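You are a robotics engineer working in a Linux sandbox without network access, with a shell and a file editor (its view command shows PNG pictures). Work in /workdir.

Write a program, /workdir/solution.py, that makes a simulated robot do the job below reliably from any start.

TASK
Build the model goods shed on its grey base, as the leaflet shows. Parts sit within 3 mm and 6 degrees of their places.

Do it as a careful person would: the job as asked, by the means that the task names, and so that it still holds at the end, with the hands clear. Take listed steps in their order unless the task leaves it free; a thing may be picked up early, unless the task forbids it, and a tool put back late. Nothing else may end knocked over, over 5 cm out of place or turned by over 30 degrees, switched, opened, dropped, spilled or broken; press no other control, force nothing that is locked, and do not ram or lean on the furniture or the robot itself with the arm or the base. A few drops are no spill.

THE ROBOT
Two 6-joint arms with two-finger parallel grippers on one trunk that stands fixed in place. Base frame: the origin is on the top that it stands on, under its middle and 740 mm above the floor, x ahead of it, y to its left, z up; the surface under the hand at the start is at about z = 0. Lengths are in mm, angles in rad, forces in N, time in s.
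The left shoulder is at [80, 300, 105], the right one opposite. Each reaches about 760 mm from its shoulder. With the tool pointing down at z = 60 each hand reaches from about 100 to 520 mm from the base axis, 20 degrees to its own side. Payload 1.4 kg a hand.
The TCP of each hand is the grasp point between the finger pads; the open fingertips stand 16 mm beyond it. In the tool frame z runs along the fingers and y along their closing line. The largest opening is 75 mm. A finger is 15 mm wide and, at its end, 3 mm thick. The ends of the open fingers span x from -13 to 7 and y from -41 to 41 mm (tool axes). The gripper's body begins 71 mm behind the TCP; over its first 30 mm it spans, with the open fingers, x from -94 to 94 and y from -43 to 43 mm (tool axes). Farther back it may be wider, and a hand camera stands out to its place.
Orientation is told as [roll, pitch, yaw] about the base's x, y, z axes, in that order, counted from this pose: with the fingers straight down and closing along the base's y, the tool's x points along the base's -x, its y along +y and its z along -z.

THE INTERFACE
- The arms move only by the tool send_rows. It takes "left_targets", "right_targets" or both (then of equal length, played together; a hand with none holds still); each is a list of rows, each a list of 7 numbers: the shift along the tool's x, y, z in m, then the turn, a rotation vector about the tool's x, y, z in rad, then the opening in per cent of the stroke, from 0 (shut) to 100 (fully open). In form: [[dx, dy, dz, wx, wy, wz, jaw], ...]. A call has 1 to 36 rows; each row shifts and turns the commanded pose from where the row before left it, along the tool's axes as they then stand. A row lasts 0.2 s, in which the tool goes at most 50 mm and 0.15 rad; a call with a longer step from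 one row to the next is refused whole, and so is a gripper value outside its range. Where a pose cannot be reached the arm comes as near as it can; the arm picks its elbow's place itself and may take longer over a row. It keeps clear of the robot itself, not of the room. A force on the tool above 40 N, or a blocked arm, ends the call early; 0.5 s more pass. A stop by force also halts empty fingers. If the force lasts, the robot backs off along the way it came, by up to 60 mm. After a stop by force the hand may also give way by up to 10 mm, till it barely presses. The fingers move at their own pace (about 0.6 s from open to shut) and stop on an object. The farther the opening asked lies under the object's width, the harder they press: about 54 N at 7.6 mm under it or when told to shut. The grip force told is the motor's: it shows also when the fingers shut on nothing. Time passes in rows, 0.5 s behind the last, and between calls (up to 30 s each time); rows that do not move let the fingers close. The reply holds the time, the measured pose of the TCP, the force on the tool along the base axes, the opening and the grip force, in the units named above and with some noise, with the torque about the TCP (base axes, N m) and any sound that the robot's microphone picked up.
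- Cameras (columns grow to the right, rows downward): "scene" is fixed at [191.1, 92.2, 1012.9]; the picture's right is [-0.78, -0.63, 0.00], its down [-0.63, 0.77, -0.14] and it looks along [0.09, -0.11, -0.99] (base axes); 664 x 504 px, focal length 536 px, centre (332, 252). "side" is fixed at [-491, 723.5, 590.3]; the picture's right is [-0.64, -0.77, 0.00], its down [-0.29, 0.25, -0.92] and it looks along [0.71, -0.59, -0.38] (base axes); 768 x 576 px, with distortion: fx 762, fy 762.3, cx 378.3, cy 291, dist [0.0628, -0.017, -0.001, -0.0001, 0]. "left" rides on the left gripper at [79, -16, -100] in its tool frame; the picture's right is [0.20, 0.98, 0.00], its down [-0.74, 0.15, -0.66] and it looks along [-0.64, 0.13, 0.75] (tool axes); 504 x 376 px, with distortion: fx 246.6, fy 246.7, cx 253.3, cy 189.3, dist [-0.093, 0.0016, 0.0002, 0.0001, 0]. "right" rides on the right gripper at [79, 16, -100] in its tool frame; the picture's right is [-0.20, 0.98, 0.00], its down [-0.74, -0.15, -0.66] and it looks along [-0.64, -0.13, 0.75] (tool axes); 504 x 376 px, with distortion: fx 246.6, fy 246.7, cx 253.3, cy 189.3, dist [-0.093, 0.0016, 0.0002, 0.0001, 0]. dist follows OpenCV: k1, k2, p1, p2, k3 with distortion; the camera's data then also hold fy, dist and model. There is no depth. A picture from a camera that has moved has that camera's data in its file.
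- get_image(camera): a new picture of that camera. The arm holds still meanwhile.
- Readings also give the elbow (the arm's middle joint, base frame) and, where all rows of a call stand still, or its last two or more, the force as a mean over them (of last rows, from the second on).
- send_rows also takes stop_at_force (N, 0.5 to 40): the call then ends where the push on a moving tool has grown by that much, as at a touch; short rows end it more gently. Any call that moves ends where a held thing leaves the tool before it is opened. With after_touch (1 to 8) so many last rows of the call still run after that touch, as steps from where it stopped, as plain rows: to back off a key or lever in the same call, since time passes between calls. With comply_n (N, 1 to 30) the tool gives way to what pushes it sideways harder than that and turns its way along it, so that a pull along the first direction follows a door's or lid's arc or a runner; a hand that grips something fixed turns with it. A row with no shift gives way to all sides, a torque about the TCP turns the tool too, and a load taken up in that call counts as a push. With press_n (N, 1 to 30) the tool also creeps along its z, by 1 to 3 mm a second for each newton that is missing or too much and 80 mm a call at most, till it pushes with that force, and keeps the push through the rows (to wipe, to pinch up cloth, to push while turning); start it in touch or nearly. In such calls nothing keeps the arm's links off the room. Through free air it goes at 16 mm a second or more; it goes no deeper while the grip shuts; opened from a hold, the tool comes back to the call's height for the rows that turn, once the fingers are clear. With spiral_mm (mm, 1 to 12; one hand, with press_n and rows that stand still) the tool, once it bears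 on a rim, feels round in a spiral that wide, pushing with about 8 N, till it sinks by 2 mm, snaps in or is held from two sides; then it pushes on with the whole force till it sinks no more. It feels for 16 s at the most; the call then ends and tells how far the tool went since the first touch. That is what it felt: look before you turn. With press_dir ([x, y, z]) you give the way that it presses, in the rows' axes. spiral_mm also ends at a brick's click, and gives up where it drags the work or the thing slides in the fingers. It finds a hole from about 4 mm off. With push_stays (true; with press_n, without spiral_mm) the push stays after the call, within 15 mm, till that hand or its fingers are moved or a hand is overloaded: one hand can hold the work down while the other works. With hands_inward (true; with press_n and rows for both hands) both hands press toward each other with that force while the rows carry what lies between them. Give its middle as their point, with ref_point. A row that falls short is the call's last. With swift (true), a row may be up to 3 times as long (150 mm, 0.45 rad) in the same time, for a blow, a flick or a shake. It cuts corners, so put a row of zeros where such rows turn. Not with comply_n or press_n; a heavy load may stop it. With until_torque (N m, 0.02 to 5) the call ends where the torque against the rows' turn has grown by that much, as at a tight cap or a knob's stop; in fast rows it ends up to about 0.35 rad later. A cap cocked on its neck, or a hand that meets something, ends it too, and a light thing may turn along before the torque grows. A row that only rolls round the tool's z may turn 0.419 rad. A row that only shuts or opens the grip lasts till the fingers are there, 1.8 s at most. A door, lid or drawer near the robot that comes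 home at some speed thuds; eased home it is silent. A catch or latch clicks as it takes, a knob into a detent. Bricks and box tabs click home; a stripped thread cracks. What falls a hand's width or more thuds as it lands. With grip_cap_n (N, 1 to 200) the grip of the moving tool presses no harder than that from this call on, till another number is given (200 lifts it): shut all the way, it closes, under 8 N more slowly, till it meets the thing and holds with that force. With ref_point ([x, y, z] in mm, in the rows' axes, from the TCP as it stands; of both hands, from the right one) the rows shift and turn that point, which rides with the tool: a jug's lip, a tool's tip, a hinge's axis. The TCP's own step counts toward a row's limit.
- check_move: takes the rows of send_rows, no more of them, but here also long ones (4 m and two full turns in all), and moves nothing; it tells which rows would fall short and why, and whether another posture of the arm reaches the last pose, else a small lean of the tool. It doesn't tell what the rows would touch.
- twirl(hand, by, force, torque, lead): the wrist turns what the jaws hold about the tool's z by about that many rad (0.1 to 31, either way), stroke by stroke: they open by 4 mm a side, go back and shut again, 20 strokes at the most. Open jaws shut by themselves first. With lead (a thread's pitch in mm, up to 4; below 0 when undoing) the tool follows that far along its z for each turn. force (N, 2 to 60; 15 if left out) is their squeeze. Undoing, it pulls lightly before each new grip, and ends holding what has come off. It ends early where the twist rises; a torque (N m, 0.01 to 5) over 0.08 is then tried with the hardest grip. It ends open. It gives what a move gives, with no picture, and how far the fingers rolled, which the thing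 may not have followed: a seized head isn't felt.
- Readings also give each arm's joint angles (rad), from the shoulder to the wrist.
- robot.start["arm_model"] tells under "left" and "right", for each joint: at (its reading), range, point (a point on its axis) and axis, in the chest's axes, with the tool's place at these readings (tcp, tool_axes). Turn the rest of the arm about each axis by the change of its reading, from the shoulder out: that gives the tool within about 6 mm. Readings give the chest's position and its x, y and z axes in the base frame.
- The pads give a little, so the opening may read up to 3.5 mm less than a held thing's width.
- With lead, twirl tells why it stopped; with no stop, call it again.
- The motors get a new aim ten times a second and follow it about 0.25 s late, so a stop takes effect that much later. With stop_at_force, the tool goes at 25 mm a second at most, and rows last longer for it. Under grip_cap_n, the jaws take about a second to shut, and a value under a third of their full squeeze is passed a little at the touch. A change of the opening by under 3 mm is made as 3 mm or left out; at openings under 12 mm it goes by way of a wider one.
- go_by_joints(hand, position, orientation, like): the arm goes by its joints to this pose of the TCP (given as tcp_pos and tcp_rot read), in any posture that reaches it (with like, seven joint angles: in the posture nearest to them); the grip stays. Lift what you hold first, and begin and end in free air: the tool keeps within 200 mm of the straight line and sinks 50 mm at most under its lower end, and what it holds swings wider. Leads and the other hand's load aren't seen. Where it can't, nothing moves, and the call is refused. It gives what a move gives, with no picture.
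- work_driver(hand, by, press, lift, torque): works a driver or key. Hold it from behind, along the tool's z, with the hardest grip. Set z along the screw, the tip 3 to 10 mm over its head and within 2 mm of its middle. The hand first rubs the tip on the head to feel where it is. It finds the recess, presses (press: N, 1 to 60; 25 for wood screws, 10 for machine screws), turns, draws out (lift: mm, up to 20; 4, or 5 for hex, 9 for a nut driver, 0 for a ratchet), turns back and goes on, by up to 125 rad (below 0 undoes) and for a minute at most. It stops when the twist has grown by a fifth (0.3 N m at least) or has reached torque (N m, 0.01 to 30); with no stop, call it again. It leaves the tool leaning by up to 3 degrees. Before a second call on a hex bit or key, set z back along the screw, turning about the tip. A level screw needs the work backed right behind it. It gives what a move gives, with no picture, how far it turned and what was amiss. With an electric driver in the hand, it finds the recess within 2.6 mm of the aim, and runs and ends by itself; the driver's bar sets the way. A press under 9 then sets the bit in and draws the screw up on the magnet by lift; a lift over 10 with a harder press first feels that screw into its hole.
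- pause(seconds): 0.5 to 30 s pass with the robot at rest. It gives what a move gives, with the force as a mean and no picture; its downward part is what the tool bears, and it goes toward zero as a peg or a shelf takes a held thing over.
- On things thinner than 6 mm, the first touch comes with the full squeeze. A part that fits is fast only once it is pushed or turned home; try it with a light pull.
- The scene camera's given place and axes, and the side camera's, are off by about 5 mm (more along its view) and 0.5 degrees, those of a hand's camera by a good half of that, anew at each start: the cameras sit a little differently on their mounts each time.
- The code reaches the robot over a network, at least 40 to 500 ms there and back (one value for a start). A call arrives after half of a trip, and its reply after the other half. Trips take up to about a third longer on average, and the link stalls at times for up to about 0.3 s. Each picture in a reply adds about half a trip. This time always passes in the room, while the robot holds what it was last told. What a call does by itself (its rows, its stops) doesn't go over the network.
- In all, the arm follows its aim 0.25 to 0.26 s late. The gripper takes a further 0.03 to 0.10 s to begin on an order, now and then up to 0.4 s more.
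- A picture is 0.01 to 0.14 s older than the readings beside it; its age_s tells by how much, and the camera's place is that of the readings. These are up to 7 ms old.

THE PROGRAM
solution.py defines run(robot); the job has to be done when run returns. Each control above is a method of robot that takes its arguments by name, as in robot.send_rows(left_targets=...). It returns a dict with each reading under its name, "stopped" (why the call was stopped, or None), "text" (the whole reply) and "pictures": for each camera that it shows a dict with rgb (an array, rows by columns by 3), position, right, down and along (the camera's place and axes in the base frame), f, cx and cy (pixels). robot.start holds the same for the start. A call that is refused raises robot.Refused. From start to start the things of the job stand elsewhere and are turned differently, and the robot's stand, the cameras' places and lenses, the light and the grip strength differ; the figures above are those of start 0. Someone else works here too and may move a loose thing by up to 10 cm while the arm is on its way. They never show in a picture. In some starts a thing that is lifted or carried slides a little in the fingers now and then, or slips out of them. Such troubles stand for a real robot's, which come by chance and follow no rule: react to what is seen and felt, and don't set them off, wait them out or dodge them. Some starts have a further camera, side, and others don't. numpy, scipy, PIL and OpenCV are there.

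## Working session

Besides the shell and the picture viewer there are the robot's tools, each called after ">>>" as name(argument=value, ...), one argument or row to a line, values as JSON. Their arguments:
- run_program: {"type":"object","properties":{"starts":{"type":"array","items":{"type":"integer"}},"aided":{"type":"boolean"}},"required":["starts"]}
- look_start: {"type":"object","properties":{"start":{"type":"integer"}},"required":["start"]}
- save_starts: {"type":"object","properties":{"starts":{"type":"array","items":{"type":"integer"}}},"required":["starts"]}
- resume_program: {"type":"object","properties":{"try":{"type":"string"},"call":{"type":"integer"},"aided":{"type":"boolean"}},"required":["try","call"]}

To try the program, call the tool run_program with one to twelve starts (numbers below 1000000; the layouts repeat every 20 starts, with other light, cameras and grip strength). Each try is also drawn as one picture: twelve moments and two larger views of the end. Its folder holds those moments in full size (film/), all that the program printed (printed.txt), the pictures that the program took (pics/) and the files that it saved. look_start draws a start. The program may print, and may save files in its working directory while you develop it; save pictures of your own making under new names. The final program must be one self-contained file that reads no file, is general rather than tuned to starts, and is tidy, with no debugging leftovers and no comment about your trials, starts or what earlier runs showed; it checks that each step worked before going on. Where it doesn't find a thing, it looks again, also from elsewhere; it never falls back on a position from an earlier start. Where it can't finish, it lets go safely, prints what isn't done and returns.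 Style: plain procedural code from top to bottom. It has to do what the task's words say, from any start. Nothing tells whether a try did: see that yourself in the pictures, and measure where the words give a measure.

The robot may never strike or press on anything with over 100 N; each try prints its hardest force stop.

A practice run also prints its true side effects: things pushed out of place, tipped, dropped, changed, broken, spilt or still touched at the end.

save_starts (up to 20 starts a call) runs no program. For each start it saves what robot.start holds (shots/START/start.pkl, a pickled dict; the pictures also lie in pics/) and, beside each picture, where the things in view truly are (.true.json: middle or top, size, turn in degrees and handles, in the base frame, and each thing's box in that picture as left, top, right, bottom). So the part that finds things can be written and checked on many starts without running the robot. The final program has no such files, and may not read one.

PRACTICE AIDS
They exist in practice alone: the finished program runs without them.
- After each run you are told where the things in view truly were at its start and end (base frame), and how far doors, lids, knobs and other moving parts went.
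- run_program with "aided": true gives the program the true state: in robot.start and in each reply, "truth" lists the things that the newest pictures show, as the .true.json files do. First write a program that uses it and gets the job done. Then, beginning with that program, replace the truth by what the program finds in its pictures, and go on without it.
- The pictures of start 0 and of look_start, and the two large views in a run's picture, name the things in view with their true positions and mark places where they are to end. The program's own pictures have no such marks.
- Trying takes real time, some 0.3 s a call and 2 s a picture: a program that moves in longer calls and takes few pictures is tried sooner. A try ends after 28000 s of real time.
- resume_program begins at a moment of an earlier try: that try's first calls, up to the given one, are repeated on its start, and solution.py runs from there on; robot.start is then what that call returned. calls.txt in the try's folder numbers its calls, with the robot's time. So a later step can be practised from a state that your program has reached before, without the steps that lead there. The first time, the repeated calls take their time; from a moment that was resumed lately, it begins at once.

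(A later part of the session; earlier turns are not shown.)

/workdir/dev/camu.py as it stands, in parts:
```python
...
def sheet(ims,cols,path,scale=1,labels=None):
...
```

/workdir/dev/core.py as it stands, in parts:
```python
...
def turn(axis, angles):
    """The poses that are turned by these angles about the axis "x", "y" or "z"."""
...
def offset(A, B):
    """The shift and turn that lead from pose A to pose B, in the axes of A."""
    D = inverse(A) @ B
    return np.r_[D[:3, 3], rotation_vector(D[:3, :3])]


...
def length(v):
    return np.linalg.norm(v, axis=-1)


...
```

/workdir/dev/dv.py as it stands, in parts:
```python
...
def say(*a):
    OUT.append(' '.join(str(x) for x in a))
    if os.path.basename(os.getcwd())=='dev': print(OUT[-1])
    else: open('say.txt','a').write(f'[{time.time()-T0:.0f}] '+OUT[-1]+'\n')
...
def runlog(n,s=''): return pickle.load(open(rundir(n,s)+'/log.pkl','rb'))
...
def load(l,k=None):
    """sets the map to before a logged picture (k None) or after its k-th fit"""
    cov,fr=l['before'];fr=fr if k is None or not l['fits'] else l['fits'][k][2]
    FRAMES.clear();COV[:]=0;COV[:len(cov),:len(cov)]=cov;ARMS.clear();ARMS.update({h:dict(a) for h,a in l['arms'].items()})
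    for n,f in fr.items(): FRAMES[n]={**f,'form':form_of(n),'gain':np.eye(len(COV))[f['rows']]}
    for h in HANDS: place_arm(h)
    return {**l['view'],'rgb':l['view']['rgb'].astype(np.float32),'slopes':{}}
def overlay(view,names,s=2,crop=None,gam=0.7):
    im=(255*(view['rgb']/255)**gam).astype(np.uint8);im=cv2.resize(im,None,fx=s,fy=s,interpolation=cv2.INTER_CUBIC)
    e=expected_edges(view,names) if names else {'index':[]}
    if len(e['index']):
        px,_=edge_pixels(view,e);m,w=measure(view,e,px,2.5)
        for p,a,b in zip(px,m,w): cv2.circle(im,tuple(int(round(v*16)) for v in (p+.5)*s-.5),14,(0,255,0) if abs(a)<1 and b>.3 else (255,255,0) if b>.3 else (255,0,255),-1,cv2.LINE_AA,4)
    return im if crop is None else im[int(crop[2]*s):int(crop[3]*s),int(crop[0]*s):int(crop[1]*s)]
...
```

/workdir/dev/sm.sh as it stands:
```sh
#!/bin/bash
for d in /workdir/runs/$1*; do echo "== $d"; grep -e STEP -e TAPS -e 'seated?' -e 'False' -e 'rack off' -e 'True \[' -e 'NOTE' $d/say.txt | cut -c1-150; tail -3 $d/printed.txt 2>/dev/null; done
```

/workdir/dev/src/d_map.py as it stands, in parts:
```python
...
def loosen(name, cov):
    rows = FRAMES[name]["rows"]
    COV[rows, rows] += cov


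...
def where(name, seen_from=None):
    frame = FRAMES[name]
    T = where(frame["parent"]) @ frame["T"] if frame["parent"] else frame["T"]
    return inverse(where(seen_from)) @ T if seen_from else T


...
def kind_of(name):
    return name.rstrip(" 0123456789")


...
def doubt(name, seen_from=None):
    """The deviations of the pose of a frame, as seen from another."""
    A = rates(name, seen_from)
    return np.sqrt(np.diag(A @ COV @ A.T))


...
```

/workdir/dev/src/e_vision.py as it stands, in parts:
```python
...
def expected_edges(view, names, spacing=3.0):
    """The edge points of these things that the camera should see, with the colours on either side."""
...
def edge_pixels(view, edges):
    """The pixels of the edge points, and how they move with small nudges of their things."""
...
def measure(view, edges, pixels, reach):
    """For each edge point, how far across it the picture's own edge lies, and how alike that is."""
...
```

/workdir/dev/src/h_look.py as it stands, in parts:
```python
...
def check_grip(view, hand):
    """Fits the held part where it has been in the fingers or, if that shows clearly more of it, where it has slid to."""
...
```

```bash
cd /workdir/dev; ./sm.sh 022 | grep -v -e 'File' -e '~~' | cut -c1-130; grep -n -A40 'STEP partition' ../runs/022_start141/say.txt | cut -c1-230 | head -60
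```

```text
== /workdir/runs/022_start141
[104] rack off [3.  0.4] 0.2 wall [ 45.5 450.2] mat [ 98.3 225.3] leaflet [168.  -3.]
[104]   base True [-0.6 -0.4] -0.2 0.2
[104]   roof True [-0.1 -0.3] -0.7 -0.0
[104]   beam True [0.4 0.9] 0.2 179.8
[104]   chimney True [490.  28.   1.] -2 barrel True [ 408. -166.    0.] 1 vent True [430.  -7.  -0.] -7 pot True [ 224. -142.   -
[104] STEP post 1 right 0.99 tilt 10 [ 0.  0. 57.] base [-78. -40.   4.]
[124]   seen True [ 0.99 -1.99 41.69 -0.12  0.11 -0.16] [0.22 0.43 0.41] grip [-0.94 -0.03 -0.29  0.08 -0.4  -0.03]
[128]   seen True [-0.22 -1.27 18.64 -0.11  0.21  0.24] [0.19 0.39 0.42] grip [-0.93 -0.04 -0.3   0.07 -0.46 -0.07]
[132]   seen True [-0.08 -0.33  4.42 -0.    0.06 -0.05] [0.2  0.47 0.42] grip [-0.9  -0.03 -0.24  0.08 -0.46 -0.09]
[136]   seen True [-0.21 -0.13  1.29  0.02  0.01  0.03] [0.19 0.52 0.43] grip [-0.88 -0.03 -0.26  0.06 -0.43 -0.12]
[136] TAPS post 1 1
[141]   seated? post 1 True [-0.07  0.35  1.53  0.12  0.14  0.62] [0.35 1.17 1.04 0.95 0.32 0.84]
[142] STEP post 2 right 0.99 tilt 10 [ 0.  0. 57.] base [-78.  40.   4.]
[161]   seen True [-1.64  0.06 45.92  0.12  0.34  0.34] [0.21 0.46 0.45] grip [ 0.23 -0.02  0.35  0.01 -0.25 -0.04]
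[166]   seen True [-0.85  0.46 20.8   0.15 -0.09  0.14] [0.18 0.48 0.45] grip [ 0.29 -0.03  0.43  0.02 -0.24 -0.06]
[170]   seen True [-0.15  0.01  5.98  0.19  0.11 -0.12] [0.19 0.53 0.44] grip [ 0.38 -0.02  0.63  0.03 -0.24 -0.09]
[174]   seen True [ 0.15 -0.25  1.6  -0.05  0.2   0.25] [0.19 0.57 0.43] grip [ 0.4  -0.03  0.76  0.02 -0.22 -0.12]
[174] TAPS post 2 1
[180]   seated? post 2 True [-0.02 -0.07  1.61  0.16  0.01 -0.04] [0.37 1.19 0.95 0.91 0.33 0.78]
[181] STEP post 3 right 0.99 tilt 10 [ 0.  0. 57.] base [-10. -40.   4.]
[198]   seen True [-0.62  1.38 44.99 -0.01 -0.04 -0.13] [0.18 0.4  0.42] grip [-0.18 -0.05 -0.56  0.17 -0.21 -0.05]
[203]   seen True [-0.28  1.36 20.66  0.28  0.1  -0.12] [0.15 0.4  0.42] grip [-0.16 -0.06 -0.63  0.16 -0.23 -0.04]
[208]   seen True [0.13 0.62 6.72 0.29 0.09 0.  ] [0.15 0.47 0.37] grip [-0.17 -0.06 -0.55  0.16 -0.22 -0.06]
[211]   seen True [0.3  0.43 1.18 0.27 0.05 0.05] [0.16 0.51 0.4 ] grip [-0.17 -0.06 -0.59  0.17 -0.2  -0.08]
[211] TAPS post 3 1
[217]   seated? post 3 True [ 0.11 -0.13  1.69  0.24 -0.02  0.13] [0.25 1.11 1.   0.88 0.26 0.83]
[218] STEP post 4 right 0.99 tilt 10 [ 0.  0. 57.] base [-10.  40.   4.]
[236]   seen True [-0.66  2.49 44.86 -0.09 -0.15  0.46] [0.48 0.19 0.43] grip [-0.38 -0.08  1.09  0.28  0.08 -0.07]
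[241]   seen True [ 1.97 -0.3  19.61 -0.14 -0.08 -0.13] [0.43 0.16 0.37] grip [-0.51 -0.08  1.11  0.34 -0.01 -0.09]
[246]   seen True [ 0.31  0.35  6.68  0.24  0.18 -0.08] [0.49 0.16 0.38] grip [-0.48 -0.08  1.11  0.34  0.01 -0.1 ]
[251]   seen True [ 0.35 -0.09  1.26  0.26  0.07 -0.06] [0.53 0.16 0.39] grip [-0.46 -0.08  1.1   0.33  0.04 -0.11]
[251] TAPS post 4 1
[257]   seated? post 4 True [-0.05 -0.09  1.17  0.09  0.32  0.38] [1.12 0.25 0.94 0.23 0.83 0.76]
[258] STEP post 5 right 0.99 tilt 10 [ 0.  0. 57.] base [ 58. -40.   4.]
[275]   seen True [ 1.4   0.67 46.06  0.21 -0.47  0.29] [0.42 0.19 0.41] grip [-0.56 -0.04 -0.14  0.03  0.17 -0.04]
[279]   seen True [ 0.48 -0.61 19.62  0.02 -0.44  0.07] [0.39 0.16 0.4 ] grip [-0.63 -0.06 -0.17  0.04  0.07 -0.06]
[283]   seen True [-0.55  0.83 13.58  0.06  0.18  0.03] [0.47 0.17 0.4 ] grip [-0.58 -0.06 -0.19  0.03  0.08 -0.09]
[289]   seen True [-0.07  0.21 17.52 -0.1   0.17  0.05] [0.57 0.16 0.45] grip [-0.52 -0.06 -0.23  0.03  0.13 -0.13]
[293]   seen True [ 0.6  -0.51  5.96  0.01 -0.14 -0.15] [0.59 0.17 0.44] grip [-0.49 -0.06 -0.26  0.03  0.16 -0.14]
[297]   seen True [ 0.23 -0.38  1.35  0.14 -0.15 -0.1 ] [0.62 0.17 0.43] grip [-0.48 -0.06 -0.28  0.01  0.19 -0.16]
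[297] TAPS post 5 2
[302]   seated? post 5 True [-0.14 -0.17  1.56 -0.04 -0.04  0.36] [1.13 0.21 0.99 0.21 0.88 0.84]
[303] STEP post 6 right 0.99 tilt 10 [ 0.  0. 57.] base [58. 40.  4.]
[323]   seen True [-1.62  3.49 46.92  0.48  0.01  0.17] [0.17 0.37 0.32] grip [-1.38 -0.08 -0.23  0.21 -0.23 -0.12]
[327]   seen True [ 1.92 -0.31 14.63 -0.23 -0.68  0.07] [0.15 0.37 0.38] grip [-1.32 -0.09 -0.29  0.21 -0.26 -0.21]
[332]   seen True [ 0.27 -0.    5.36 -0.12 -0.32  0.14] [0.17 0.44 0.42] grip [-1.26 -0.1  -0.32  0.2  -0.24 -0.26]
[336]   seen True [ 0.22 -0.05  1.46  0.21  0.02  0.18] [0.17 0.49 0.44] grip [-1.22 -0.09 -0.37  0.18 -0.24 -0.29]
[336] TAPS post 6 1
[342]   seated? post 6 True [-0.1   0.23  1.67  0.5   0.05  0.08] [0.28 1.2  1.05 0.97 0.25 0.75]
[343] STEP partition left 0.99 tilt 10 [ 0.  0. 54.] base [-10.   0.  18.]
[371]   seen True [ 0.01  4.23 89.58  0.77  0.08  0.46] [0.36 0.26 0.43] grip [ 0.05 -0.07 -0.26 -0.13  0.39 -0.17]
[375]   NOTE slid 0.532258064516129 0.8157894736842105 [ 3.73  0.02  2.48  0.04 -4.7   0.13]
[376]   seen True [ 0.21  0.63 57.91 -0.34 -3.85 -0.06] [0.98 0.19 1.  ] grip [ 3.8  -0.05  2.19 -0.1  -4.31 -0.04]
[382]   seen True [ 2.3   0.54 66.35  0.93 -2.14 -0.09] [0.58 0.18 0.88] grip [ 3.66 -0.06  1.87 -0.11 -4.76  0.06]
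[388]   seen True [ 0.46  0.27 67.79  0.2  -0.81 -0.04] [0.42 0.19 0.85] grip [ 3.64 -0.07  1.59 -0.14 -5.09  0.16]
[393]   seen True [ 1.78  0.92 67.21  1.32 -1.78  0.36] [0.41 0.17 0.49] grip [ 3.64 -0.08  1.47 -0.14 -5.19  0.19]
[400]   seen True [-0.79 -1.   65.62  0.12  0.02  0.23] [0.52 0.18 0.62] grip [ 3.65 -0.09  1.42 -0.14 -5.22  0.23]
[405]   seen True [-0.02 -0.4  46.6  -0.21  0.48 -0.33] [0.53 0.16 0.62] grip [ 3.69 -0.09  1.38 -0.14 -5.22  0.26]
[413]   seen True [-1.32 -0.95  6.45  0.41 -0.47 -0.29] [0.58 0.16 0.62] grip [ 3.71 -0.1   1.39 -0.14 -5.24  0.26]
[421]   seen True [ 0.71  0.26 68.18  0.39 -0.49  0.09] [0.49 0.17 0.69] grip [ 3.73 -0.11  1.33 -0.16 -5.27  0.28]
[427]   seen True [ 1.7   0.81 67.52  1.24 -1.86  0.12] [0.45 0.16 0.46] grip [ 3.74 -0.12  1.19 -0.16 -5.38  0.31]
[432]   seen True [ 1.86  0.78 68.34  0.39 -0.83 -0.  ] [0.41 0.17 0.59] grip [ 3.67 -0.12  1.14 -0.16 -5.58  0.34]
[437]   seen True [ 2.46  1.45 67.56  1.29 -2.07 -0.19] [0.37 0.16 0.43] grip [ 3.66 -0.13  1.16 -0.16 -5.61  0.37]
[443]   seen True [-1.44 -0.48 63.1  -0.19  0.4  -0.08] [0.5  0.16 0.58] grip [ 3.67 -0.13  1.14 -0.15 -5.67  0.38]
[448]   seen True [ 0.88 -0.16 47.29 -0.37  0.64  0.25] [0.51 0.15 0.58] grip [ 3.69 -0.14  1.09 -0.15 -5.67  0.39]
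[455]   seen True [-1.43 -1.23  7.01  0.38 -0.42 -0.18] [0.56 0.14 0.57] grip [ 3.72 -0.15  1.11 -0.15 -5.69  0.39]
[465]   seen True [ 3.56  0.95 68.47  0.47 -0.83 -0.09] [0.4  0.16 0.65] grip [ 3.72 -0.16  1.02 -0.17 -5.83  0.42]
[470]   seen True [ 3.78  1.66 67.57  1.55 -2.17  0.03] [0.4  0.16 0.45] grip [ 3.71 -0.16  1.06 -0.17 -5.8   0.44]
[477]   seen True [ 2.61  0.87 68.71  0.55 -0.9   0.24] [0.36 0.16 0.58] grip [ 3.64 -0.17  0.97 -0.17 -6.02  0.46]
[483]   seen True [ 2.99  1.92 68.    1.29 -1.88 -0.09] [0.36 0.15 0.58] grip [ 3.72 -0.18  0.91 -0.17 -5.98  0.47]
[489]   seen True [ 0.47  0.25 62.84  0.05 -0.03 -0.26] [0.49 0.16 0.65] grip [ 3.71 -0.18  0.84 -0.17 -6.02  0.47]
[496]   seen True [-0.88 -0.72 45.02 -0.55  0.66  0.07] [0.5  0.14 0.63] grip [ 3.72 -0.19  0.8  -0.16 -6.04  0.47]
[503]   seen True [-2.13 -0.91  7.49  0.36 -0.43  0.24] [0.55 0.14 0.62] grip [ 3.77 -0.19  0.72 -0.16 -6.09  0.46]
[513]   seen True [ 2.24  1.96 63.29  0.19 -0.19  0.18] [0.49 0.16 0.68] grip [ 3.81 -0.2   0.67 -0.16 -6.08  0.47]
[519]   seen True [ 0.39 -0.4  45.43 -0.39  0.62 -0.23] [0.51 0.15 0.66] grip [ 3.83 -0.21  0.61 -0.15 -6.09  0.47]
[526]   seen True [-1.34 -1.27  7.62  0.37 -0.58  0.04] [0.56 0.14 0.64] grip [ 3.87 -0.22  0.6  -0.15 -6.15  0.46]
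[536]   seen True [ 2.18  1.4  64.38  0.33 -0.35  0.17] [0.49 0.16 0.64] grip [ 3.91 -0.22  0.56 -0.17 -6.17  0.47]
[542]   seen True [-0.09 -0.02 45.35 -0.37  0.74  0.1 ] [0.5  0.14 0.63] grip [ 3.91 -0.24  0.53 -0.16 -6.21  0.46]
[549]   seen True [-2.3  -1.32  7.74  0.3  -0.41 -0.03] [0.55 0.14 0.59] grip [ 3.96 -0.24  0.45 -0.16 -6.25  0.46]
[558]   seen True [ 2.17  1.86 65.12  0.3  -0.55 -0.05] [0.52 0.16 0.61] grip [ 3.97 -0.25  0.36 -0.17 -6.33  0.47]
[564]   seen True [ 0.77  0.71 45.2  -0.33  0.51 -0.02] [0.54 0.15 0.61] grip [ 3.96 -0.25  0.31 -0.17 -6.35  0.47]
[572]   seen True [-2.31 -1.3   7.93  0.15 -0.49 -0.03] [0.58 0.14 0.58] grip [ 4.02 -0.26  0.26 -0.16 -6.4   0.47]
[577] insert left partition base -> False 215.5s
[577] NOTE aside partition wall rack [-69.  42.   4.]
[588]   seen True [ 1.83  2.81 37.52  0.83 -0.51  0.25] [0.64 0.18 0.62] grip [ 4.02 -0.27  0.16 -0.17 -6.44  0.47]
[592]   seen True [ 0.99  3.95 17.89  1.14 -0.45  0.07] [0.57 0.17 0.6 ] grip [ 4.03 -0.28  0.2  -0.18 -6.54  0.49]
[598]   seen True [-0.8   3.78 17.19 -0.    0.25 -0.34] [0.59 0.18 0.64] grip [ 3.96 -0.29  0.37 -0.22 -6.57  0.45]
[603]   seen True [-0.24  2.88 16.5   0.03 -0.27 -0.18] [0.68 0.19 0.66] grip [ 4.16 -0.29  0.97 -0.25 -6.98  0.41]
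[608]   seen True [-0.71  2.82 16.28 -0.02  0.14 -0.44] [0.69 0.19 0.63] grip [ 4.22 -0.3   1.23 -0.28 -7.17  0.37]
[613]   seen True [ 0.68  4.02 16.3   0.22 -0.17 -0.18] [0.73 0.2  0.66] grip [ 4.19 -0.3   1.21 -0.28 -7.34  0.34]
[618]   seen True [ 0.12  3.47 16.26  0.17  0.28  0.38] [0.72 0.2  0.67] grip [ 4.28 -0.3   1.22 -0.3  -7.45  0.35]
[624]   seen True [ 0.8  -0.09 15.97  0.05 -0.16  0.34] [0.8  0.21 0.64] grip [ 4.4  -0.3   1.19 -0.29 -7.55  0.35]
[629]   NOTE slid 0.5 0.6714285714285714 [-0.61  0.03  0.57 -0.02 -9.96 -0.05]
[629]   seen True [ 0.2  -0.56 11.13 -0.32 -7.41 -0.29] [1.68 0.21 0.78] grip [  3.73  -0.27   1.68  -0.29 -17.51   0.32]
[635]   seen True [ 4.53 -1.27 15.25 -0.31 -1.24 -0.2 ] [1.47 0.23 0.7 ] grip [  3.85  -0.27   1.5   -0.28 -17.6    0.31]
[640]   NOTE slid 0.45454545454545453 0.7735849056603774 [ 1.78  0.06  1.   -0.   -8.8  -0.04]
[640]   seen True [ 0.72 -1.59 10.58 -0.62 -7.27  0.18] [1.35 0.23 0.76] grip [  5.25  -0.19   3.    -0.25 -26.41   0.29]
[646]   seen True [ 1.05 -1.36 14.78 -0.43 -0.51  0.02] [1.18 0.24 0.77] grip [  5.25  -0.19   3.02  -0.27 -26.74   0.23]
[650]   NOTE slid 0.5060240963855421 0.8472222222222222 [ -1.79   0.03   0.14  -0.02 -12.33   0.04]
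[650]   seen True [ 4.95 -1.27 11.75 -0.41 -9.74 -0.24] [1.17 0.25 0.81] grip [  3.59  -0.17   2.34  -0.27 -39.07   0.3 ]
[657]   seen True [-2.21 -0.5  12.09 -0.17  0.62 -0.03] [1.12 0.26 0.79] grip [  4.03  -0.17   2.46  -0.29 -39.34   0.23]
[661]   seen True [-2.86 -0.1   7.18 -0.53  1.25  0.32] [1.09 0.26 0.75] grip [  4.23  -0.18   2.29  -0.29 -39.6    0.18]
[667]   seen True [ 1.21 -0.92 16.54 -0.32 -0.36  0.48] [1.07 0.26 0.78] grip [  4.35  -0.17   2.18  -0.27 -40.12   0.13]
[671]   seen True [-2.56 -0.96  7.36 -0.25  1.19  0.17] [1.03 0.26 0.73] grip [  4.38  -0.17   2.13  -0.29 -40.31   0.09]
[677]   seen True [-1.61  0.12 13.05 -0.13  0.48  0.22] [1.02 0.27 0.76] grip [  4.37  -0.17   2.01  -0.31 -40.57   0.06]
[682]   seen True [-2.33 -0.08  7.51 -0.58  0.82  0.02] [0.96 0.27 0.73] grip [  4.36  -0.18   1.95  -0.29 -40.73   0.04]
[687]   seen True [-1.71 -0.92 14.05  0.07  0.56  0.23] [0.98 0.27 0.76] grip [  4.39  -0.18   1.9   -0.27 -40.79   0.02]
[691]   seen True [-3.46 -0.06  7.71  0.07  0.56  0.26] [0.96 0.27 0.73] grip [  4.4   -0.18   1.85  -0.26 -40.86   0.01]
[696]   seen True [-1.45 -0.26 12.52 -0.25 -0.12 -0.24] [0.97 0.27 0.76] grip [  4.39  -0.18   1.82  -0.25 -40.95   0.  ]
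[700]   seen True [-3.11 -0.44  7.64 -0.18  1.07  0.07] [0.94 0.27 0.72] grip [  4.38  -0.19   1.81  -0.26 -41.02  -0.  ]
[706]   seen True [-0.47 -2.52 17.83 -0.59  0.25  0.  ] [0.95 0.28 0.75] grip [  4.38  -0.19   1.78  -0.26 -41.09   0.  ]
[710]   seen True [-6.52 -3.85 17.52 -0.67  2.49  0.66] [0.89 0.27 0.68] grip [  4.47  -0.21   1.96  -0.32 -41.19   0.02]
[713] insert left partition wall rack -> False 135.2s
[717]   seated? partition False [241.88  26.71   5.66  -1.24   0.38   3.28] [1.7  1.47 1.66 1.25 1.42 1.24]
[722] inspect partition -> False 5.0s
    found = [pair for view in views for pair in candidates(view, name, [(np.eye(4), YAW_SPANS[name] * DEG)], area)]
KeyError: 'partition'
== /workdir/runs/022_start152
[92] rack off [-8.2  5.5] -0.3 wall [ 45.5 448.9] mat [ 98.1 224.5] leaflet [146.   5.]
[92]   base True [-0.5  0.1] -0.1 -0.4
[92]   roof True [-0.4 -0.5] -0.4 -0.0
[92]   beam True [-0.  -1.4] -0.2 179.7
[92]   chimney True [ 451. -231.    0.] 19 barrel True [ 406. -626.    0.] -1 vent True [ 466. -174.   -0.] 60 pot True [ 398. -50
[93] STEP post 1 right 0.99 tilt 10 [ 0.  0. 57.] base [-78. -40.   4.]
[111]   seen True [ 0.07 -1.19 46.65 -0.75 -0.02  0.17] [0.25 0.38 0.5 ] grip [-0.17 -0.05  1.14  0.12 -0.24 -0.04]
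[115]   seen True [-1.22  0.34 17.72 -0.01  0.57  0.11] [0.21 0.4  0.45] grip [-0.14 -0.06  1.13  0.12 -0.28 -0.08]
[119]   seen True [-0.24 -0.42  2.79  0.22  0.29  0.37] [0.21 0.47 0.46] grip [-0.12 -0.06  1.13  0.1  -0.28 -0.1 ]
[119] TAPS post 1 1
[124]   seated? post 1 True [-0.05 -0.29  1.66 -0.3   0.03 -0.02] [0.36 1.17 1.08 0.98 0.35 0.88]
[125] STEP post 2 right 0.99 tilt 10 [ 0.  0. 57.] base [-78.  40.   4.]
[144]   seen True [-1.25 -0.8  42.32 -0.01  0.54  0.08] [0.23 0.45 0.33] grip [-0.99 -0.01 -0.42  0.12 -0.18 -0.05]
[148]   seen True [-0.65 -0.51 19.32 -0.04  0.04 -0.39] [0.19 0.44 0.35] grip [-1.03 -0.01 -0.46  0.13 -0.24 -0.05]
[152]   seen True [-0.04 -0.41  5.68  0.03 -0.06 -0.17] [0.21 0.5  0.36] grip [-1.02 -0.   -0.45  0.14 -0.2  -0.08]
[155]   seen True [-0.34 -0.05  1.33  0.1  -0.03 -0.02] [0.2  0.54 0.36] grip [-1.03 -0.   -0.48  0.17 -0.18 -0.08]
[155] TAPS post 2 1
[160]   seated? post 2 True [-0.14 -0.1   1.    0.01 -0.07  0.22] [0.32 1.2  1.   0.99 0.3  0.82]
[161] STEP post 3 right 0.99 tilt 10 [ 0.  0. 57.] base [-10. -40.   4.]
[178]   seen True [-0.94 -1.74 42.34 -0.81  0.4  -0.03] [0.55 0.21 0.48] grip [-0.65 -0.03  0.19  0.29  0.12 -0.12]
[181]   seen True [ 0.09 -0.39 19.89  0.09  0.1  -0.03] [0.54 0.18 0.44] grip [-0.67 -0.02  0.12  0.35  0.11 -0.14]
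[185]   NOTE slid 0.851063829787234 0.9523809523809523 [-0.58 -0.01  0.51 -0.03  0.92 -0.03]
[185]   seen True [ 0.06 -0.01  5.38  0.14  1.03 -0.17] [1.21 0.19 0.69] grip [-1.26 -0.04  0.64  0.32  1.03 -0.16]
[188]   seen True [-0.02 -0.18  0.83  0.39 -0.02 -0.22] [1.1  0.2  0.63] grip [-1.3  -0.04  0.63  0.31  1.04 -0.17]
[188] TAPS post 3 1
[192]   seated? post 3 True [ 0.42 -0.21  0.99  0.2   0.04 -0.  ] [1.23 0.24 1.25 0.28 1.13 0.88]
[193] STEP post 4 right 0.99 tilt 10 [ 0.  0. 57.] base [-10.  40.   4.]
[211]   NOTE slid 0.8507462686567164 0.9558823529411765 [-1.   -0.11  1.25  0.52 -0.19 -0.17]
[212]   seen True [ 1.32 -1.06 43.67 -0.74 -0.19  0.05] [0.37 0.17 0.61] grip [-1.36 -0.09 -0.86  0.53 -0.34 -0.17]
[216]   seen True [ 1.   -0.54 21.13 -0.4  -0.24 -0.03] [0.38 0.15 0.58] grip [-1.38 -0.1  -0.83  0.54 -0.29 -0.18]
[220]   seen True [-0.69  0.06 13.59  0.17  0.1   0.05] [0.42 0.15 0.57] grip [-1.38 -0.1  -0.87  0.55 -0.26 -0.2 ]
[226]   seen True [-0.07 -0.55 19.99  0.09  0.05  0.11] [0.42 0.15 0.57] grip [-1.38 -0.09 -0.85  0.54 -0.26 -0.21]
[229]   seen True [-0.73  0.04 13.68  0.15  0.22 -0.51] [0.45 0.15 0.56] grip [-1.35 -0.08 -0.95  0.53 -0.26 -0.22]
[235]   seen True [-0.45 -0.89 18.81 -0.16  0.1  -0.16] [0.47 0.15 0.56] grip [-1.37 -0.08 -0.87  0.53 -0.26 -0.22]
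[239]   seen True [ 1.09 -0.2   5.8  -0.02 -0.26 -0.04] [0.49 0.15 0.56] grip [-1.35 -0.08 -0.87  0.52 -0.25 -0.23]
[243]   seen True [ 1.11 -0.29  0.55 -0.06 -0.33  0.12] [0.52 0.15 0.55] grip [-1.35 -0.08 -0.91  0.53 -0.28 -0.24]
[243] TAPS post 4 3
[248]   seated? post 4 True [ 1.06 -0.18  0.11 -0.11 -0.28 -0.24] [1.15 0.3  0.94 0.29 0.92 0.67]
[249] STEP post 5 right 0.99 tilt 10 [ 0.  0. 57.] base [ 58. -40.   4.]
[267]   seen True [-0.74  1.1  40.58  0.35  0.37 -0.16] [0.53 0.21 0.41] grip [-0.63 -0.05 -0.86  0.32 -0.09 -0.01]
[270]   seen True [-0.08 -0.24 19.54 -0.22  0.08 -0.19] [0.54 0.19 0.4 ] grip [-0.69 -0.05 -0.85  0.36 -0.09  0.01]
[274]   seen True [ 0.38 -0.41  6.28 -0.25  0.   -0.11] [0.58 0.19 0.42] grip [-0.68 -0.03 -0.87  0.37 -0.07  0.  ]
[278]   seen True [ 0.25 -0.09  0.96 -0.04 -0.11  0.02] [0.61 0.19 0.46] grip [-0.69 -0.03 -0.83  0.37 -0.06 -0.  ]
[278] TAPS post 5 1
[284]   seated? post 5 True [ 0.68 -0.08  0.51  0.02  0.06 -0.09] [1.21 0.36 0.91 0.31 0.9  0.67]
[285] STEP post 6 right 0.99 tilt 10 [ 0.  0. 57.] base [58. 40.  4.]
[301]   seen True [-0.62  1.83 42.89  0.36  0.22  0.02] [0.45 0.19 0.47] grip [ 0.94  0.02  1.42 -0.05  0.13  0.03]
[305]   seen True [ 0.83  0.09 20.25  0.13 -0.02  0.01] [0.42 0.16 0.43] grip [ 1.02  0.01  1.46 -0.08  0.08  0.02]
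[310]   seen True [-0.95 -0.13 13.89 -0.34 -0.12 -0.08] [0.49 0.17 0.47] grip [ 1.05  0.01  1.56 -0.08  0.07  0.02]
[315]   seen True [-0.61 -1.04 20.01 -0.42 -0.23  0.1 ] [0.52 0.16 0.48] grip [ 1.02  0.    1.54 -0.08 -0.01  0.01]
[320]   seen True [-1.28  0.02 13.93  0.08  0.21 -0.35] [0.55 0.17 0.5 ] grip [ 1.04  0.    1.55 -0.1   0.    0.  ]
[325]   seen True [ 0.12 -0.45 18.95  0.03 -0.06 -0.14] [0.58 0.16 0.52] grip [ 1.03 -0.    1.53 -0.1   0.    0.01]
[329]   seen True [ 1.06 -0.35  6.55  0.2  -0.23  0.26] [0.59 0.17 0.5 ] grip [ 1.05 -0.    1.54 -0.11  0.01 -0.01]
[333]   seen True [ 0.77 -0.34  0.86 -0.03 -0.25 -0.17] [0.62 0.17 0.49] grip [ 1.07 -0.    1.57 -0.11  0.01 -0.02]
[333] TAPS post 6 3
[338]   seated? post 6 True [ 0.85 -0.46  0.23 -0.14  0.09 -0.64] [1.06 0.26 0.9  0.24 0.81 0.65]
[338] STEP partition right 0.99 tilt 10 [ 0.  0. 54.] base [-10.   0.  18.]
[363]   seen True [-0.65 -1.01 87.07  0.89  0.59 -0.35] [0.42 0.23 0.36] grip [-0.37 -0.04  1.17 -0.27  0.22  0.11]
[367]   seen True [-0.03  0.13 66.69  0.04 -0.22  0.13] [0.3  0.18 0.36] grip [-0.38 -0.06  1.14 -0.31  0.16  0.11]
[372]   seen True [-0.17 -0.46 52.38 -0.15 -0.01  0.1 ] [0.37 0.16 0.34] grip [-0.34 -0.06  1.1  -0.31  0.11  0.13]
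[380]   seen True [ 0.6   0.78 -0.03 -0.05 -0.16  0.25] [0.43 0.15 0.29] grip [-0.17 -0.05  0.96 -0.29 -0.07  0.14]
[380] TAPS partition 1
[386]   seated? partition False [ 1.4   0.94  0.13 -0.17 -0.2   0.28] [1.19 1.11 1.44 1.23 1.26 1.22]
[390]   seated? partition True [-0.    0.3   0.08 -0.64  0.16 -0.05] [0.67 0.34 0.66 0.28 0.55 0.38]
[391] STEP gable 1 right 0.99 tilt 10 [ 0.  0. 54.] base [-78.   0.  18.]
[413]   seen True [-0.11  1.29 92.14 -0.38 -0.13  0.01] [0.34 0.27 0.33] grip [ 0.8   0.02  2.11 -0.07  0.16  0.13]
[417]   seen True [-0.27  0.51 66.28 -0.12 -0.02  0.11] [0.3  0.23 0.32] grip [ 0.84  0.02  2.05 -0.08  0.14  0.15]
[422]   seen True [ 0.06 -0.61 51.47  0.03 -0.   -0.07] [0.38 0.22 0.32] grip [ 0.86  0.03  2.03 -0.08  0.11  0.15]
[428]   seen True [-0.37  0.73  0.41  0.46  0.37  0.23] [0.44 0.22 0.32] grip [ 0.92  0.04  1.99 -0.06  0.03  0.15]
[428] TAPS gable 1 1
[434]   seated? gable 1 True [-0.46  0.77 -0.01  0.09 -0.01  0.01] [1.3  0.37 0.97 0.28 0.77 0.32]
[435] STEP gable 2 right 0.99 tilt 10 [ 0.  0. 54.] base [58.  0. 18.]
[461]   seen True [-0.29 -1.77 88.23  0.14  0.49  0.9 ] [0.56 0.25 0.4 ] grip [ 0.01  0.04 -0.02 -0.09 -0.06  0.21]
[466]   seen True [ 0.7  -0.52 63.38  0.09  0.   -0.32] [0.54 0.21 0.35] grip [-0.04  0.03  0.05 -0.08 -0.09  0.21]
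[471]   seen True [ 0.25 -0.09 51.09  0.23  0.1  -0.42] [0.56 0.19 0.34] grip [-0.03  0.04  0.06 -0.07 -0.09  0.21]
[478]   seen True [-0.47  0.55  0.01  0.12  0.01 -0.04] [0.6  0.19 0.33] grip [-0.06  0.04  0.09 -0.06 -0.07  0.21]
[478] TAPS gable 2 1
[484]   seated? gable 2 True [-0.45  0.75  0.18  0.07 -0.05 -0.04] [1.31 0.73 0.8  0.51 0.82 0.39]
[485] STEP plain right 0.76 tilt 20 [-1.37  0.   57.76] base [-44.  40.  18.]
[507]   seen True [-0.43  2.19 91.51  0.52  0.21  0.14] [0.74 0.29 0.47] grip [ 1.04  0.04  0.82 -0.04  0.01  0.18]
[511]   seen True [ 0.69  1.38 66.97  0.48  0.07 -0.07] [0.54 0.21 0.47] grip [ 0.37  0.02  0.94 -0.03 -0.21  0.1 ]
[515]   seen True [ 0.32  0.04 52.24  0.2   0.19 -0.03] [0.59 0.19 0.49] grip [ 0.39  0.03  1.02 -0.05 -0.24  0.09]
[522]   seen True [-0.16 -0.56 -0.09 -0.27  0.12 -0.15] [0.65 0.19 0.56] grip [ 0.39  0.03  1.02 -0.05 -0.24  0.09]
[522] TAPS plain 1
[527]   seated? plain True [ 0.12 -0.54 -0.44 -0.19  0.33 -0.21] [1.37 0.42 0.94 0.4  1.04 0.33]
[528] STEP window 1 right 0.78 tilt 20 [-1.37  0.   57.76] base [24. 40. 18.]
[551]   seen True [ 0.09  0.22 88.59 -0.37  0.35  0.13] [0.67 0.28 0.52] grip [-0.07  0.02  1.2   0.04 -0.14  0.04]
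[554]   seen True [ 1.5   0.46 65.05  0.02 -0.18  0.05] [0.63 0.23 0.51] grip [-0.15  0.03  1.21  0.04 -0.17  0.03]
[559]   seen True [ 1.27 -0.17 51.54 -0.04 -0.13  0.02] [0.65 0.22 0.51] grip [-0.18  0.04  1.22  0.02 -0.2   0.03]
[566]   seen True [-0.57  0.7  -0.2   0.68  0.15 -0.07] [0.7  0.23 0.57] grip [-0.19  0.04  1.23  0.02 -0.19  0.03]
[566] TAPS window 1 1
[572]   seated? window 1 True [-0.42  0.09 -0.58 -0.61  0.16 -0.24] [1.38 0.48 0.95 0.47 1.27 0.49]
[573] STEP door right 0.74 tilt 20 [-2.74  0.   61.52] base [-44. -40.  18.]
[583] take right door -> False 9.9s
[583]   seated? door False [372.62  22.6  -13.34   0.    -0.09  28.41] [0.64 1.72 0.45 0.19 0.15 0.27]
[586] STEP door right 0.74 tilt 20 [-2.74  0.   61.52] base [-44. -40.  18.]
[593] take right door -> False 7.4s
[593]   seated? door False [372.54  22.5  -13.35   0.04  -0.07  28.23] [0.61 1.71 0.45 0.17 0.14 0.39]
[596] STEP door right 0.74 tilt 20 [-2.74  0.   61.52] base [-44. -40.  18.]
[604] take right door -> False 7.9s
[604]   seated? door False [372.63  22.49 -13.35   0.09  -0.08  28.32] [0.6  1.7  0.45 0.15 0.14 0.32]
[608] STEP door right 0.74 tilt 20 [-2.74  0.   61.52] base [-44. -40.  18.]
[616] take right door -> False 7.9s
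[616]   seated? door False [372.86  22.34 -13.36   0.07  -0.08  28.31] [0.52 1.68 0.44 0.14 0.13 0.33]
[618] STEP door right 0.74 tilt 20 [-2.74  0.   61.52] base [-44. -40.  18.]
[626] take right door -> False 7.7s
[626]   seated? door False [372.6   22.33 -13.34   0.07  -0.08  28.37] [0.52 1.68 0.44 0.14 0.13 0.35]
[630] STEP door right 0.74 tilt 20 [-2.74  0.   61.52] base [-44. -40.  18.]
[637] take right door -> False 7.3s
[637]   seated? door False [372.81  22.31 -13.34   0.07  -0.06  28.43] [0.49 1.67 0.44 0.13 0.12 0.32]
[637] build_step door -> False 63.8s
421:[343] STEP partition left 0.99 tilt 10 [ 0.  0. 54.] base [-10.   0.  18.]
422-[343] plan_move partition -> True 0.1s
423-[343] route right -> True 0.0s
424-[347] pass_through right -> True 4.8s
425-[347] route left -> True 0.0s
426-[351] pass_through left -> True 3.4s
427-[352]   fit 55 {'wall rack': (107, 0.97), 'door': (11, 1.0), 'partition': (69, 0.9), 'gable 1': (85, 0.71), 'gable 2': (152, 0.8), 'beam': (11, 0.82)} 0.4s
428-[352]   approach 66 [-0.16 -2.27 -2.18  1.13  0.36  0.17] [0.71 0.46 0.69 0.23 0.24 0.31]
429-[352]   approach 0 [11.69 -3.53 62.95  1.13  0.36  0.17] [0.71 0.46 0.69 0.23 0.24 0.31]
430-[354]   fit 56 {'wall rack': (132, 0.98), 'door': (23, 0.91), 'window 1': (40, 0.68), 'window 2': (32, 1.0), 'partition': (94, 0.79), 'gable 1': (139, 0.76), 'gable 2': (13, 0.77)} 0.5s
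431-[354]   approach 0 [-0.14 -0.11 -0.7   0.05  0.38  0.  ] [0.62 0.36 0.65 0.21 0.22 0.28]
432-[358]   opening 5.3 5.5
433-[358]   grip [ 0.01  0.   -0.52  0.    0.38  0.  ] [0.99 0.15 0.77 0.3  0.3  0.4 ]
434-[362] take left partition -> True 19.2s
435-[362] route left -> True 0.0s
436-[369] pass_through left -> True 7.4s
437-[370]   fit 57 {'partition': (129, 0.59)} 0.1s
438-[370]   fit 57 {'partition': (118, 0.7)} 0.1s
439-[370]   fit 57 {'partition': (119, 0.69)} 0.1s
440-[370]   grip shares 0.5891472868217055 0.6890756302521008 [ 1.43 -0.    7.25 -0.06 -4.57  0.31]
441-[371]   fit 57 {'post rack': (57, 0.82), 'post 1': (62, 1.0), 'post 2': (52, 0.94), 'post 3': (45, 1.0), 'post 4': (55, 0.96), 'post 5': (55, 0.96), 'post 6': (67, 0.99), 'base': (163, 0.96), 'roof': (141, 0.61), 'chimney': (8
442-[371]   seen True [ 0.01  4.23 89.58  0.77  0.08  0.46] [0.36 0.26 0.43] grip [ 0.05 -0.07 -0.26 -0.13  0.39 -0.17]
443-[375]   fit 58 {'partition': (124, 0.53)} 0.1s
444-[375]   fit 58 {'partition': (113, 0.84)} 0.1s
445-[375]   fit 58 {'partition': (114, 0.82)} 0.1s
446-[375]   NOTE slid 0.532258064516129 0.8157894736842105 [ 3.73  0.02  2.48  0.04 -4.7   0.13]
447-[376]   fit 58 {'post rack': (13, 1.0), 'post 1': (65, 1.0), 'post 2': (62, 0.95), 'post 3': (35, 0.91), 'post 4': (55, 0.6), 'post 5': (58, 1.0), 'post 6': (70, 0.99), 'base': (193, 0.97), 'roof': (136, 0.62), 'chimney': (37,
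448-[376]   seen True [ 0.21  0.63 57.91 -0.34 -3.85 -0.06] [0.98 0.19 1.  ] grip [ 3.8  -0.05  2.19 -0.1  -4.31 -0.04]
449-[380]   lowered, by readings [ 1.48  0.66 65.32  1.04 -1.45  0.2 ]
450-[381]   fit 59 {'partition': (123, 0.81)} 0.1s
451-[381]   fit 59 {'partition': (124, 0.79)} 0.1s
452-[381]   fit 59 {'partition': (125, 0.78)} 0.1s
453-[381]   grip shares 0.8130081300813008 0.784 [-0.03 -0.1  -1.06 -0.02 -0.75  0.13]
454-[382]   fit 59 {'post rack': (20, 1.0), 'post 1': (65, 1.0), 'post 2': (65, 0.95), 'post 3': (28, 0.71), 'post 4': (65, 0.95), 'post 5': (62, 0.98), 'post 6': (71, 1.0), 'base': (179, 0.98), 'roof': (140, 0.66), 'chimney': (56
455-[382]   seen True [ 2.3   0.54 66.35  0.93 -2.14 -0.09] [0.58 0.18 0.88] grip [ 3.66 -0.06  1.87 -0.11 -4.76  0.06]
456-[387]   fit 60 {'partition': (116, 0.79)} 0.1s
457-[387]   fit 60 {'partition': (123, 0.82)} 0.1s
458-[387]   fit 60 {'partition': (118, 0.8)} 0.1s
459-[387]   grip shares 0.7931034482758621 0.7966101694915254 [ 0.03 -0.03 -0.64 -0.03 -0.52  0.13]
460-[388]   fit 60 {'post rack': (16, 1.0), 'post 1': (63, 1.0), 'post 2': (68, 1.0), 'post 3': (27, 1.0), 'post 4': (65, 1.0), 'post 5': (54, 0.98), 'post 6': (67, 0.99), 'base': (198, 0.98), 'roof': (131, 0.62), 'chimney': (60, 
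461-[388]   seen True [ 0.46  0.27 67.79  0.2  -0.81 -0.04] [0.42 0.19 0.85] grip [ 3.64 -0.07  1.59 -0.14 -5.09  0.16]
```

```bash
cd /workdir/dev; cat > sm.sh <<'EOF'
#!/bin/bash
for d in /workdir/runs/$1*; do echo "== $d $(tail -1 $d/say.txt | cut -c1-8)"; grep -e TAPS $d/say.txt | sed 's/.*TAPS //; s/ \([0-9]*\)$/:\1/' | tr '\n' ',' ; echo; grep -e 'False' -e 'NOTE' $d/say.txt | cut -c1-130 | head -${2:-14}; tail -2 $d/printed.txt 2>/dev/null; done
EOF
python - <<'EOF'
from dv import *
L=runlog(22,'141');ims=[]
for i,k in((57,0),(57,2),(58,2),(63,0)):
    v=load(L[i],k);ims.append(overlay(v,['partition'],2,(90,420,0,260)))
sheet(ims,2,'/workdir/v/a.png',1,['57 tight','57 slid','58 slid','63'])
EOF
```

```text
(no output)
```

View /workdir/v/a.png

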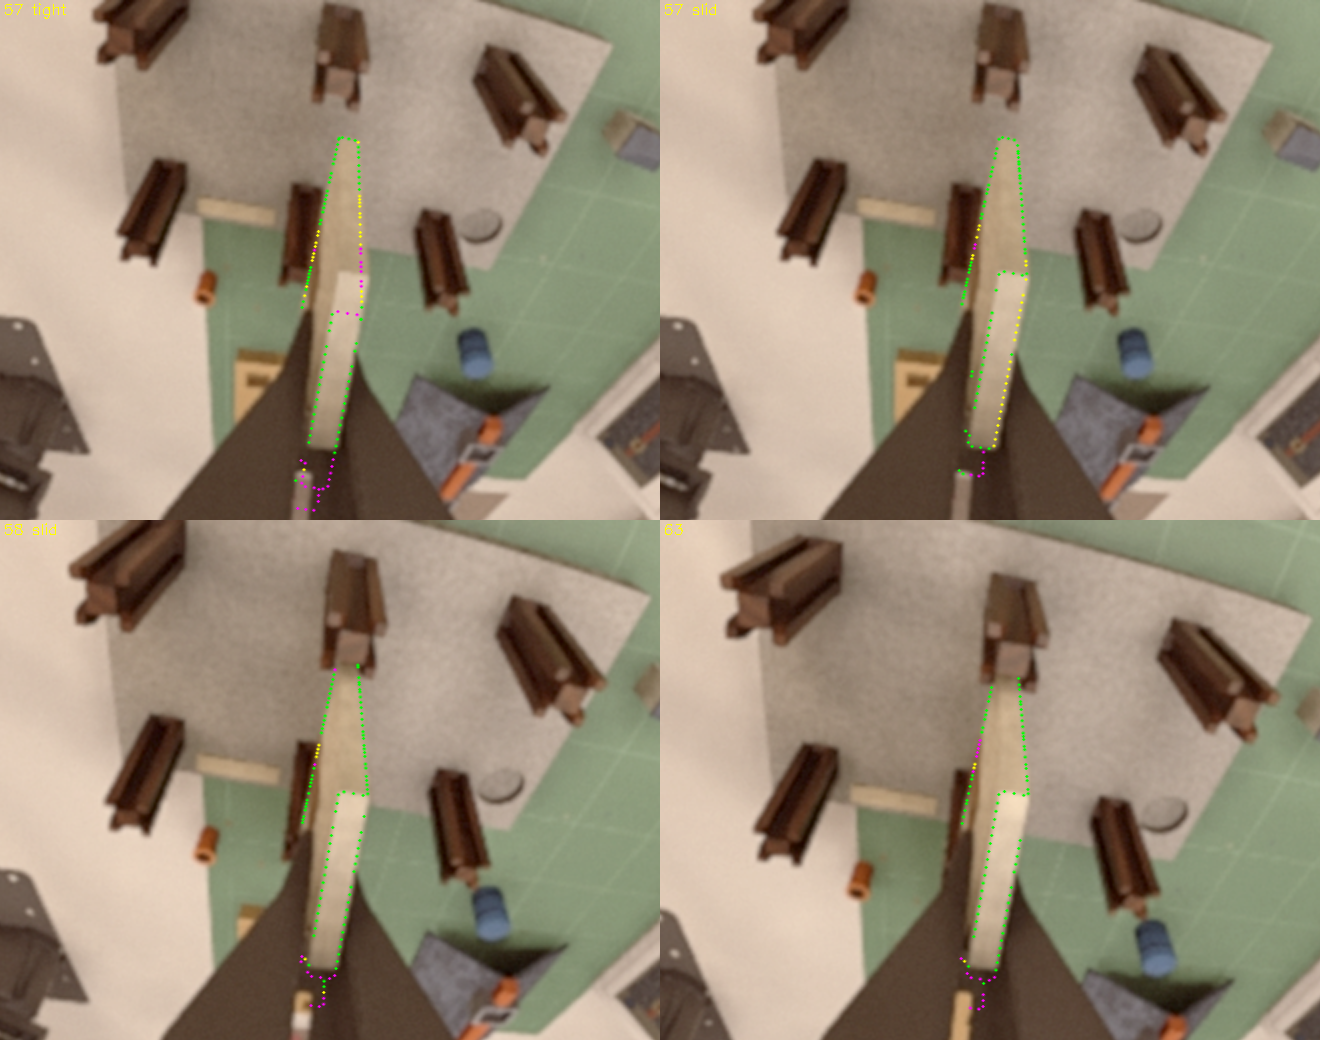

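```bash
cd /workdir/dev; cat > t9.py <<'EOF'
from dv import *
import dv
dv.say=lambda *a:None
# outward residuals (mm) of the edges of held parts, by model edge
res={}
for n,s in ((22,'152'),(22,'141'),(19,''),(15,'')):
    try: L=runlog(n,s)
    except Exception as e: print(e);continue
    for i,l in enumerate(L):
        held=l['arms'][l['hand']]['held'] if l['hand'] in HANDS else None
        if not held or not l['fits'] or (s=='141' and held=='partition'): continue
        v=load(l,0);e=expected_edges(v,[held])
        if len(e['index'])<20: continue
        px,mv=edge_pixels(v,e);m,w=measure(v,e,px,3.0);rate=np.einsum('nc,nc->n',e['across'],mv[:,:,1])
        ok=(w>0.4)&(np.abs(rate)>1.0);side=np.sign(e['points'][:,1]);d=m/rate*side
        if kind_of(held)=='post': continue
        a=[np.median(d[ok&(side==k)]) if (ok&(side==k)).sum()>5 else np.nan for k in(-1,1)]
        res.setdefault((n,s,held),[]).append(a)
for k,a in res.items(): print(k,len(a),np.nanmedian(a,0),'extra thickness',np.nanmedian(np.sum(a,1)).round(2))
EOF
OMP_NUM_THREADS=1 python t9.py 2>&1 | grep -v -i warn; grep -A8 'STEP door' ../runs/022_start152/say.txt | cut -c1-200 | head -12
```

```text
(22, '152', 'partition') 4 [0.05 0.29] extra thickness 0.36
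(22, '152', 'gable 1') 4 [-0.02  0.01] extra thickness -0.01
(22, '152', 'gable 2') 4 [-0.05 -0.03] extra thickness -0.09
(22, '152', 'plain') 3 [-0. -0.] extra thickness -0.0
(22, '152', 'window 1') 3 [-0.01  0.05] extra thickness 0.03
(15, '', 'partition') 4 [-0.    0.14] extra thickness 0.13
(15, '', 'gable 1') 4 [-0.04 -0.05] extra thickness -0.08
[573] STEP door right 0.74 tilt 20 [-2.74  0.   61.52] base [-44. -40.  18.]
[573] plan_move door -> True 0.0s
[573] route right -> True 0.0s
[578] pass_through right -> True 4.9s
[579]   fit 107 {'wall rack': (438, 0.79), 'door': (71, 0.61), 'window 2': (106, 0.69), 'beam': (100, 0.63), 'vent': (33, 1.0)} 0.4s
[579]   approach 28 [-1.21 -0.94 -0.28  0.19 -0.01 -0.36] [0.41 0.25 0.42 0.21 0.17 0.18]
[579]   approach 0 [ 8.24 -1.09 25.58  0.19 -0.01 -0.36] [0.41 0.25 0.42 0.21 0.17 0.18]
[581]   fit 108 {'wall rack': (415, 0.83), 'door': (70, 0.21), 'window 2': (153, 0.69), 'beam': (72, 0.58), 'vent': (33, 0.7)} 0.4s
[581]   fit 108 {'door': (61, 0.26)} 0.1s
--
[586] STEP door right 0.74 tilt 20 [-2.74  0.   61.52] base [-44. -40.  18.]
[586] plan_move door -> True 0.0s
```

```bash
cd /workdir/dev; python - <<'EOF'
from dv import *
L=runlog(22,'152');ims=[]
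for i,k in((107,0),(108,0)):
    v=load(L[i],k);ims.append(overlay(v,['door','window 2','wall rack'],2.5,(130,390,20,250)))
sheet(ims,2,'/workdir/v/a.png',1,['107','108'])
EOF
```

```text
(no output)
```

View /workdir/v/a.png

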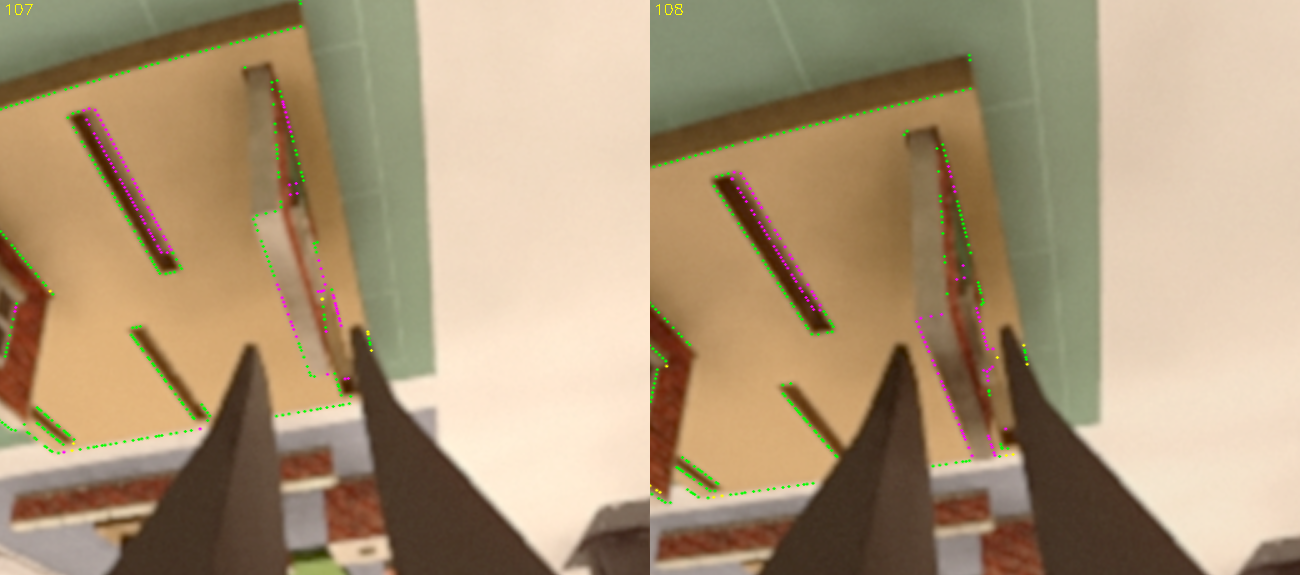

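```bash
cd /workdir/dev; cat > slide.py <<'EOF'
"""pretends slides in logged pictures of held parts and sees whether check_grip finds the part again"""
from dv import *
import dv
dv.say=lambda *a:None
R=np.random.default_rng(0);res={}
runs=[tuple(a.split(':')) for a in sys.argv[1:]]
for n,s in runs:
    L=runlog(int(n),s);seen=set()
    for i,l in enumerate(L):
        h=l['hand'];held=l['arms'][h]['held'] if h in HANDS else None
        if not held or not l['fits'] or held in seen or (s=='141' and n=='22' and held=='partition'): continue
        seen.add(held)
        if kind_of(held)=='post' and held not in('post 1','post 4'): continue
        v=load(l);loosen(h+' grip',CREEP);dv._fit(v,[held]);ref=where(held,h)
        for d,a in((0,0),(3,2),(5,-4),(8,5),(10,-6),(12,0),(14,8)):
            v=load(l);G=FRAMES[h+' grip'];G['T']=G['T']@turn('y',-a*DEG)@at(*where(h+' grip')[2,:3]*d)
            t=time.time();check_grip(v,h);e=offset(ref,where(held,h));res.setdefault(kind_of(held),[]).append((d,length(e[:3]),length(e[3:])/DEG,length(doubt(held,h)[:3]),time.time()-t))
for k,a in res.items():
    a=np.array(a);print(f'{k:10}',len(a),'bad>2:',(a[:,1]>2).sum(),'median',np.median(a[:,1:],0).round(2),'by slide',[int((a[a[:,0]==d,1]>2).sum()) for d in np.unique(a[:,0])],'worst',a[:,1].max().round(1))
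EOF
OMP_NUM_THREADS=1 python slide.py 22:152 22:141 15:107
```

```text
post       35 bad>2: 4 median [1.11 0.67 1.07 0.23] by slide [0, 2, 0, 0, 0, 0, 2] worst 2.5
partition  14 bad>2: 3 median [1.12 1.16 0.97 0.23] by slide [0, 1, 0, 0, 0, 1, 1] worst 2.2
gable      21 bad>2: 9 median [0.76 0.45 0.7  0.24] by slide [1, 3, 1, 1, 1, 1, 1] worst 11.2
plain      7 bad>2: 1 median [1.48 1.07 1.09 0.18] by slide [0, 1, 0, 0, 0, 0, 0] worst 2.9
window     7 bad>2: 3 median [1.42 1.36 1.11 0.21] by slide [0, 1, 1, 0, 1, 0, 0] worst 3.4
```

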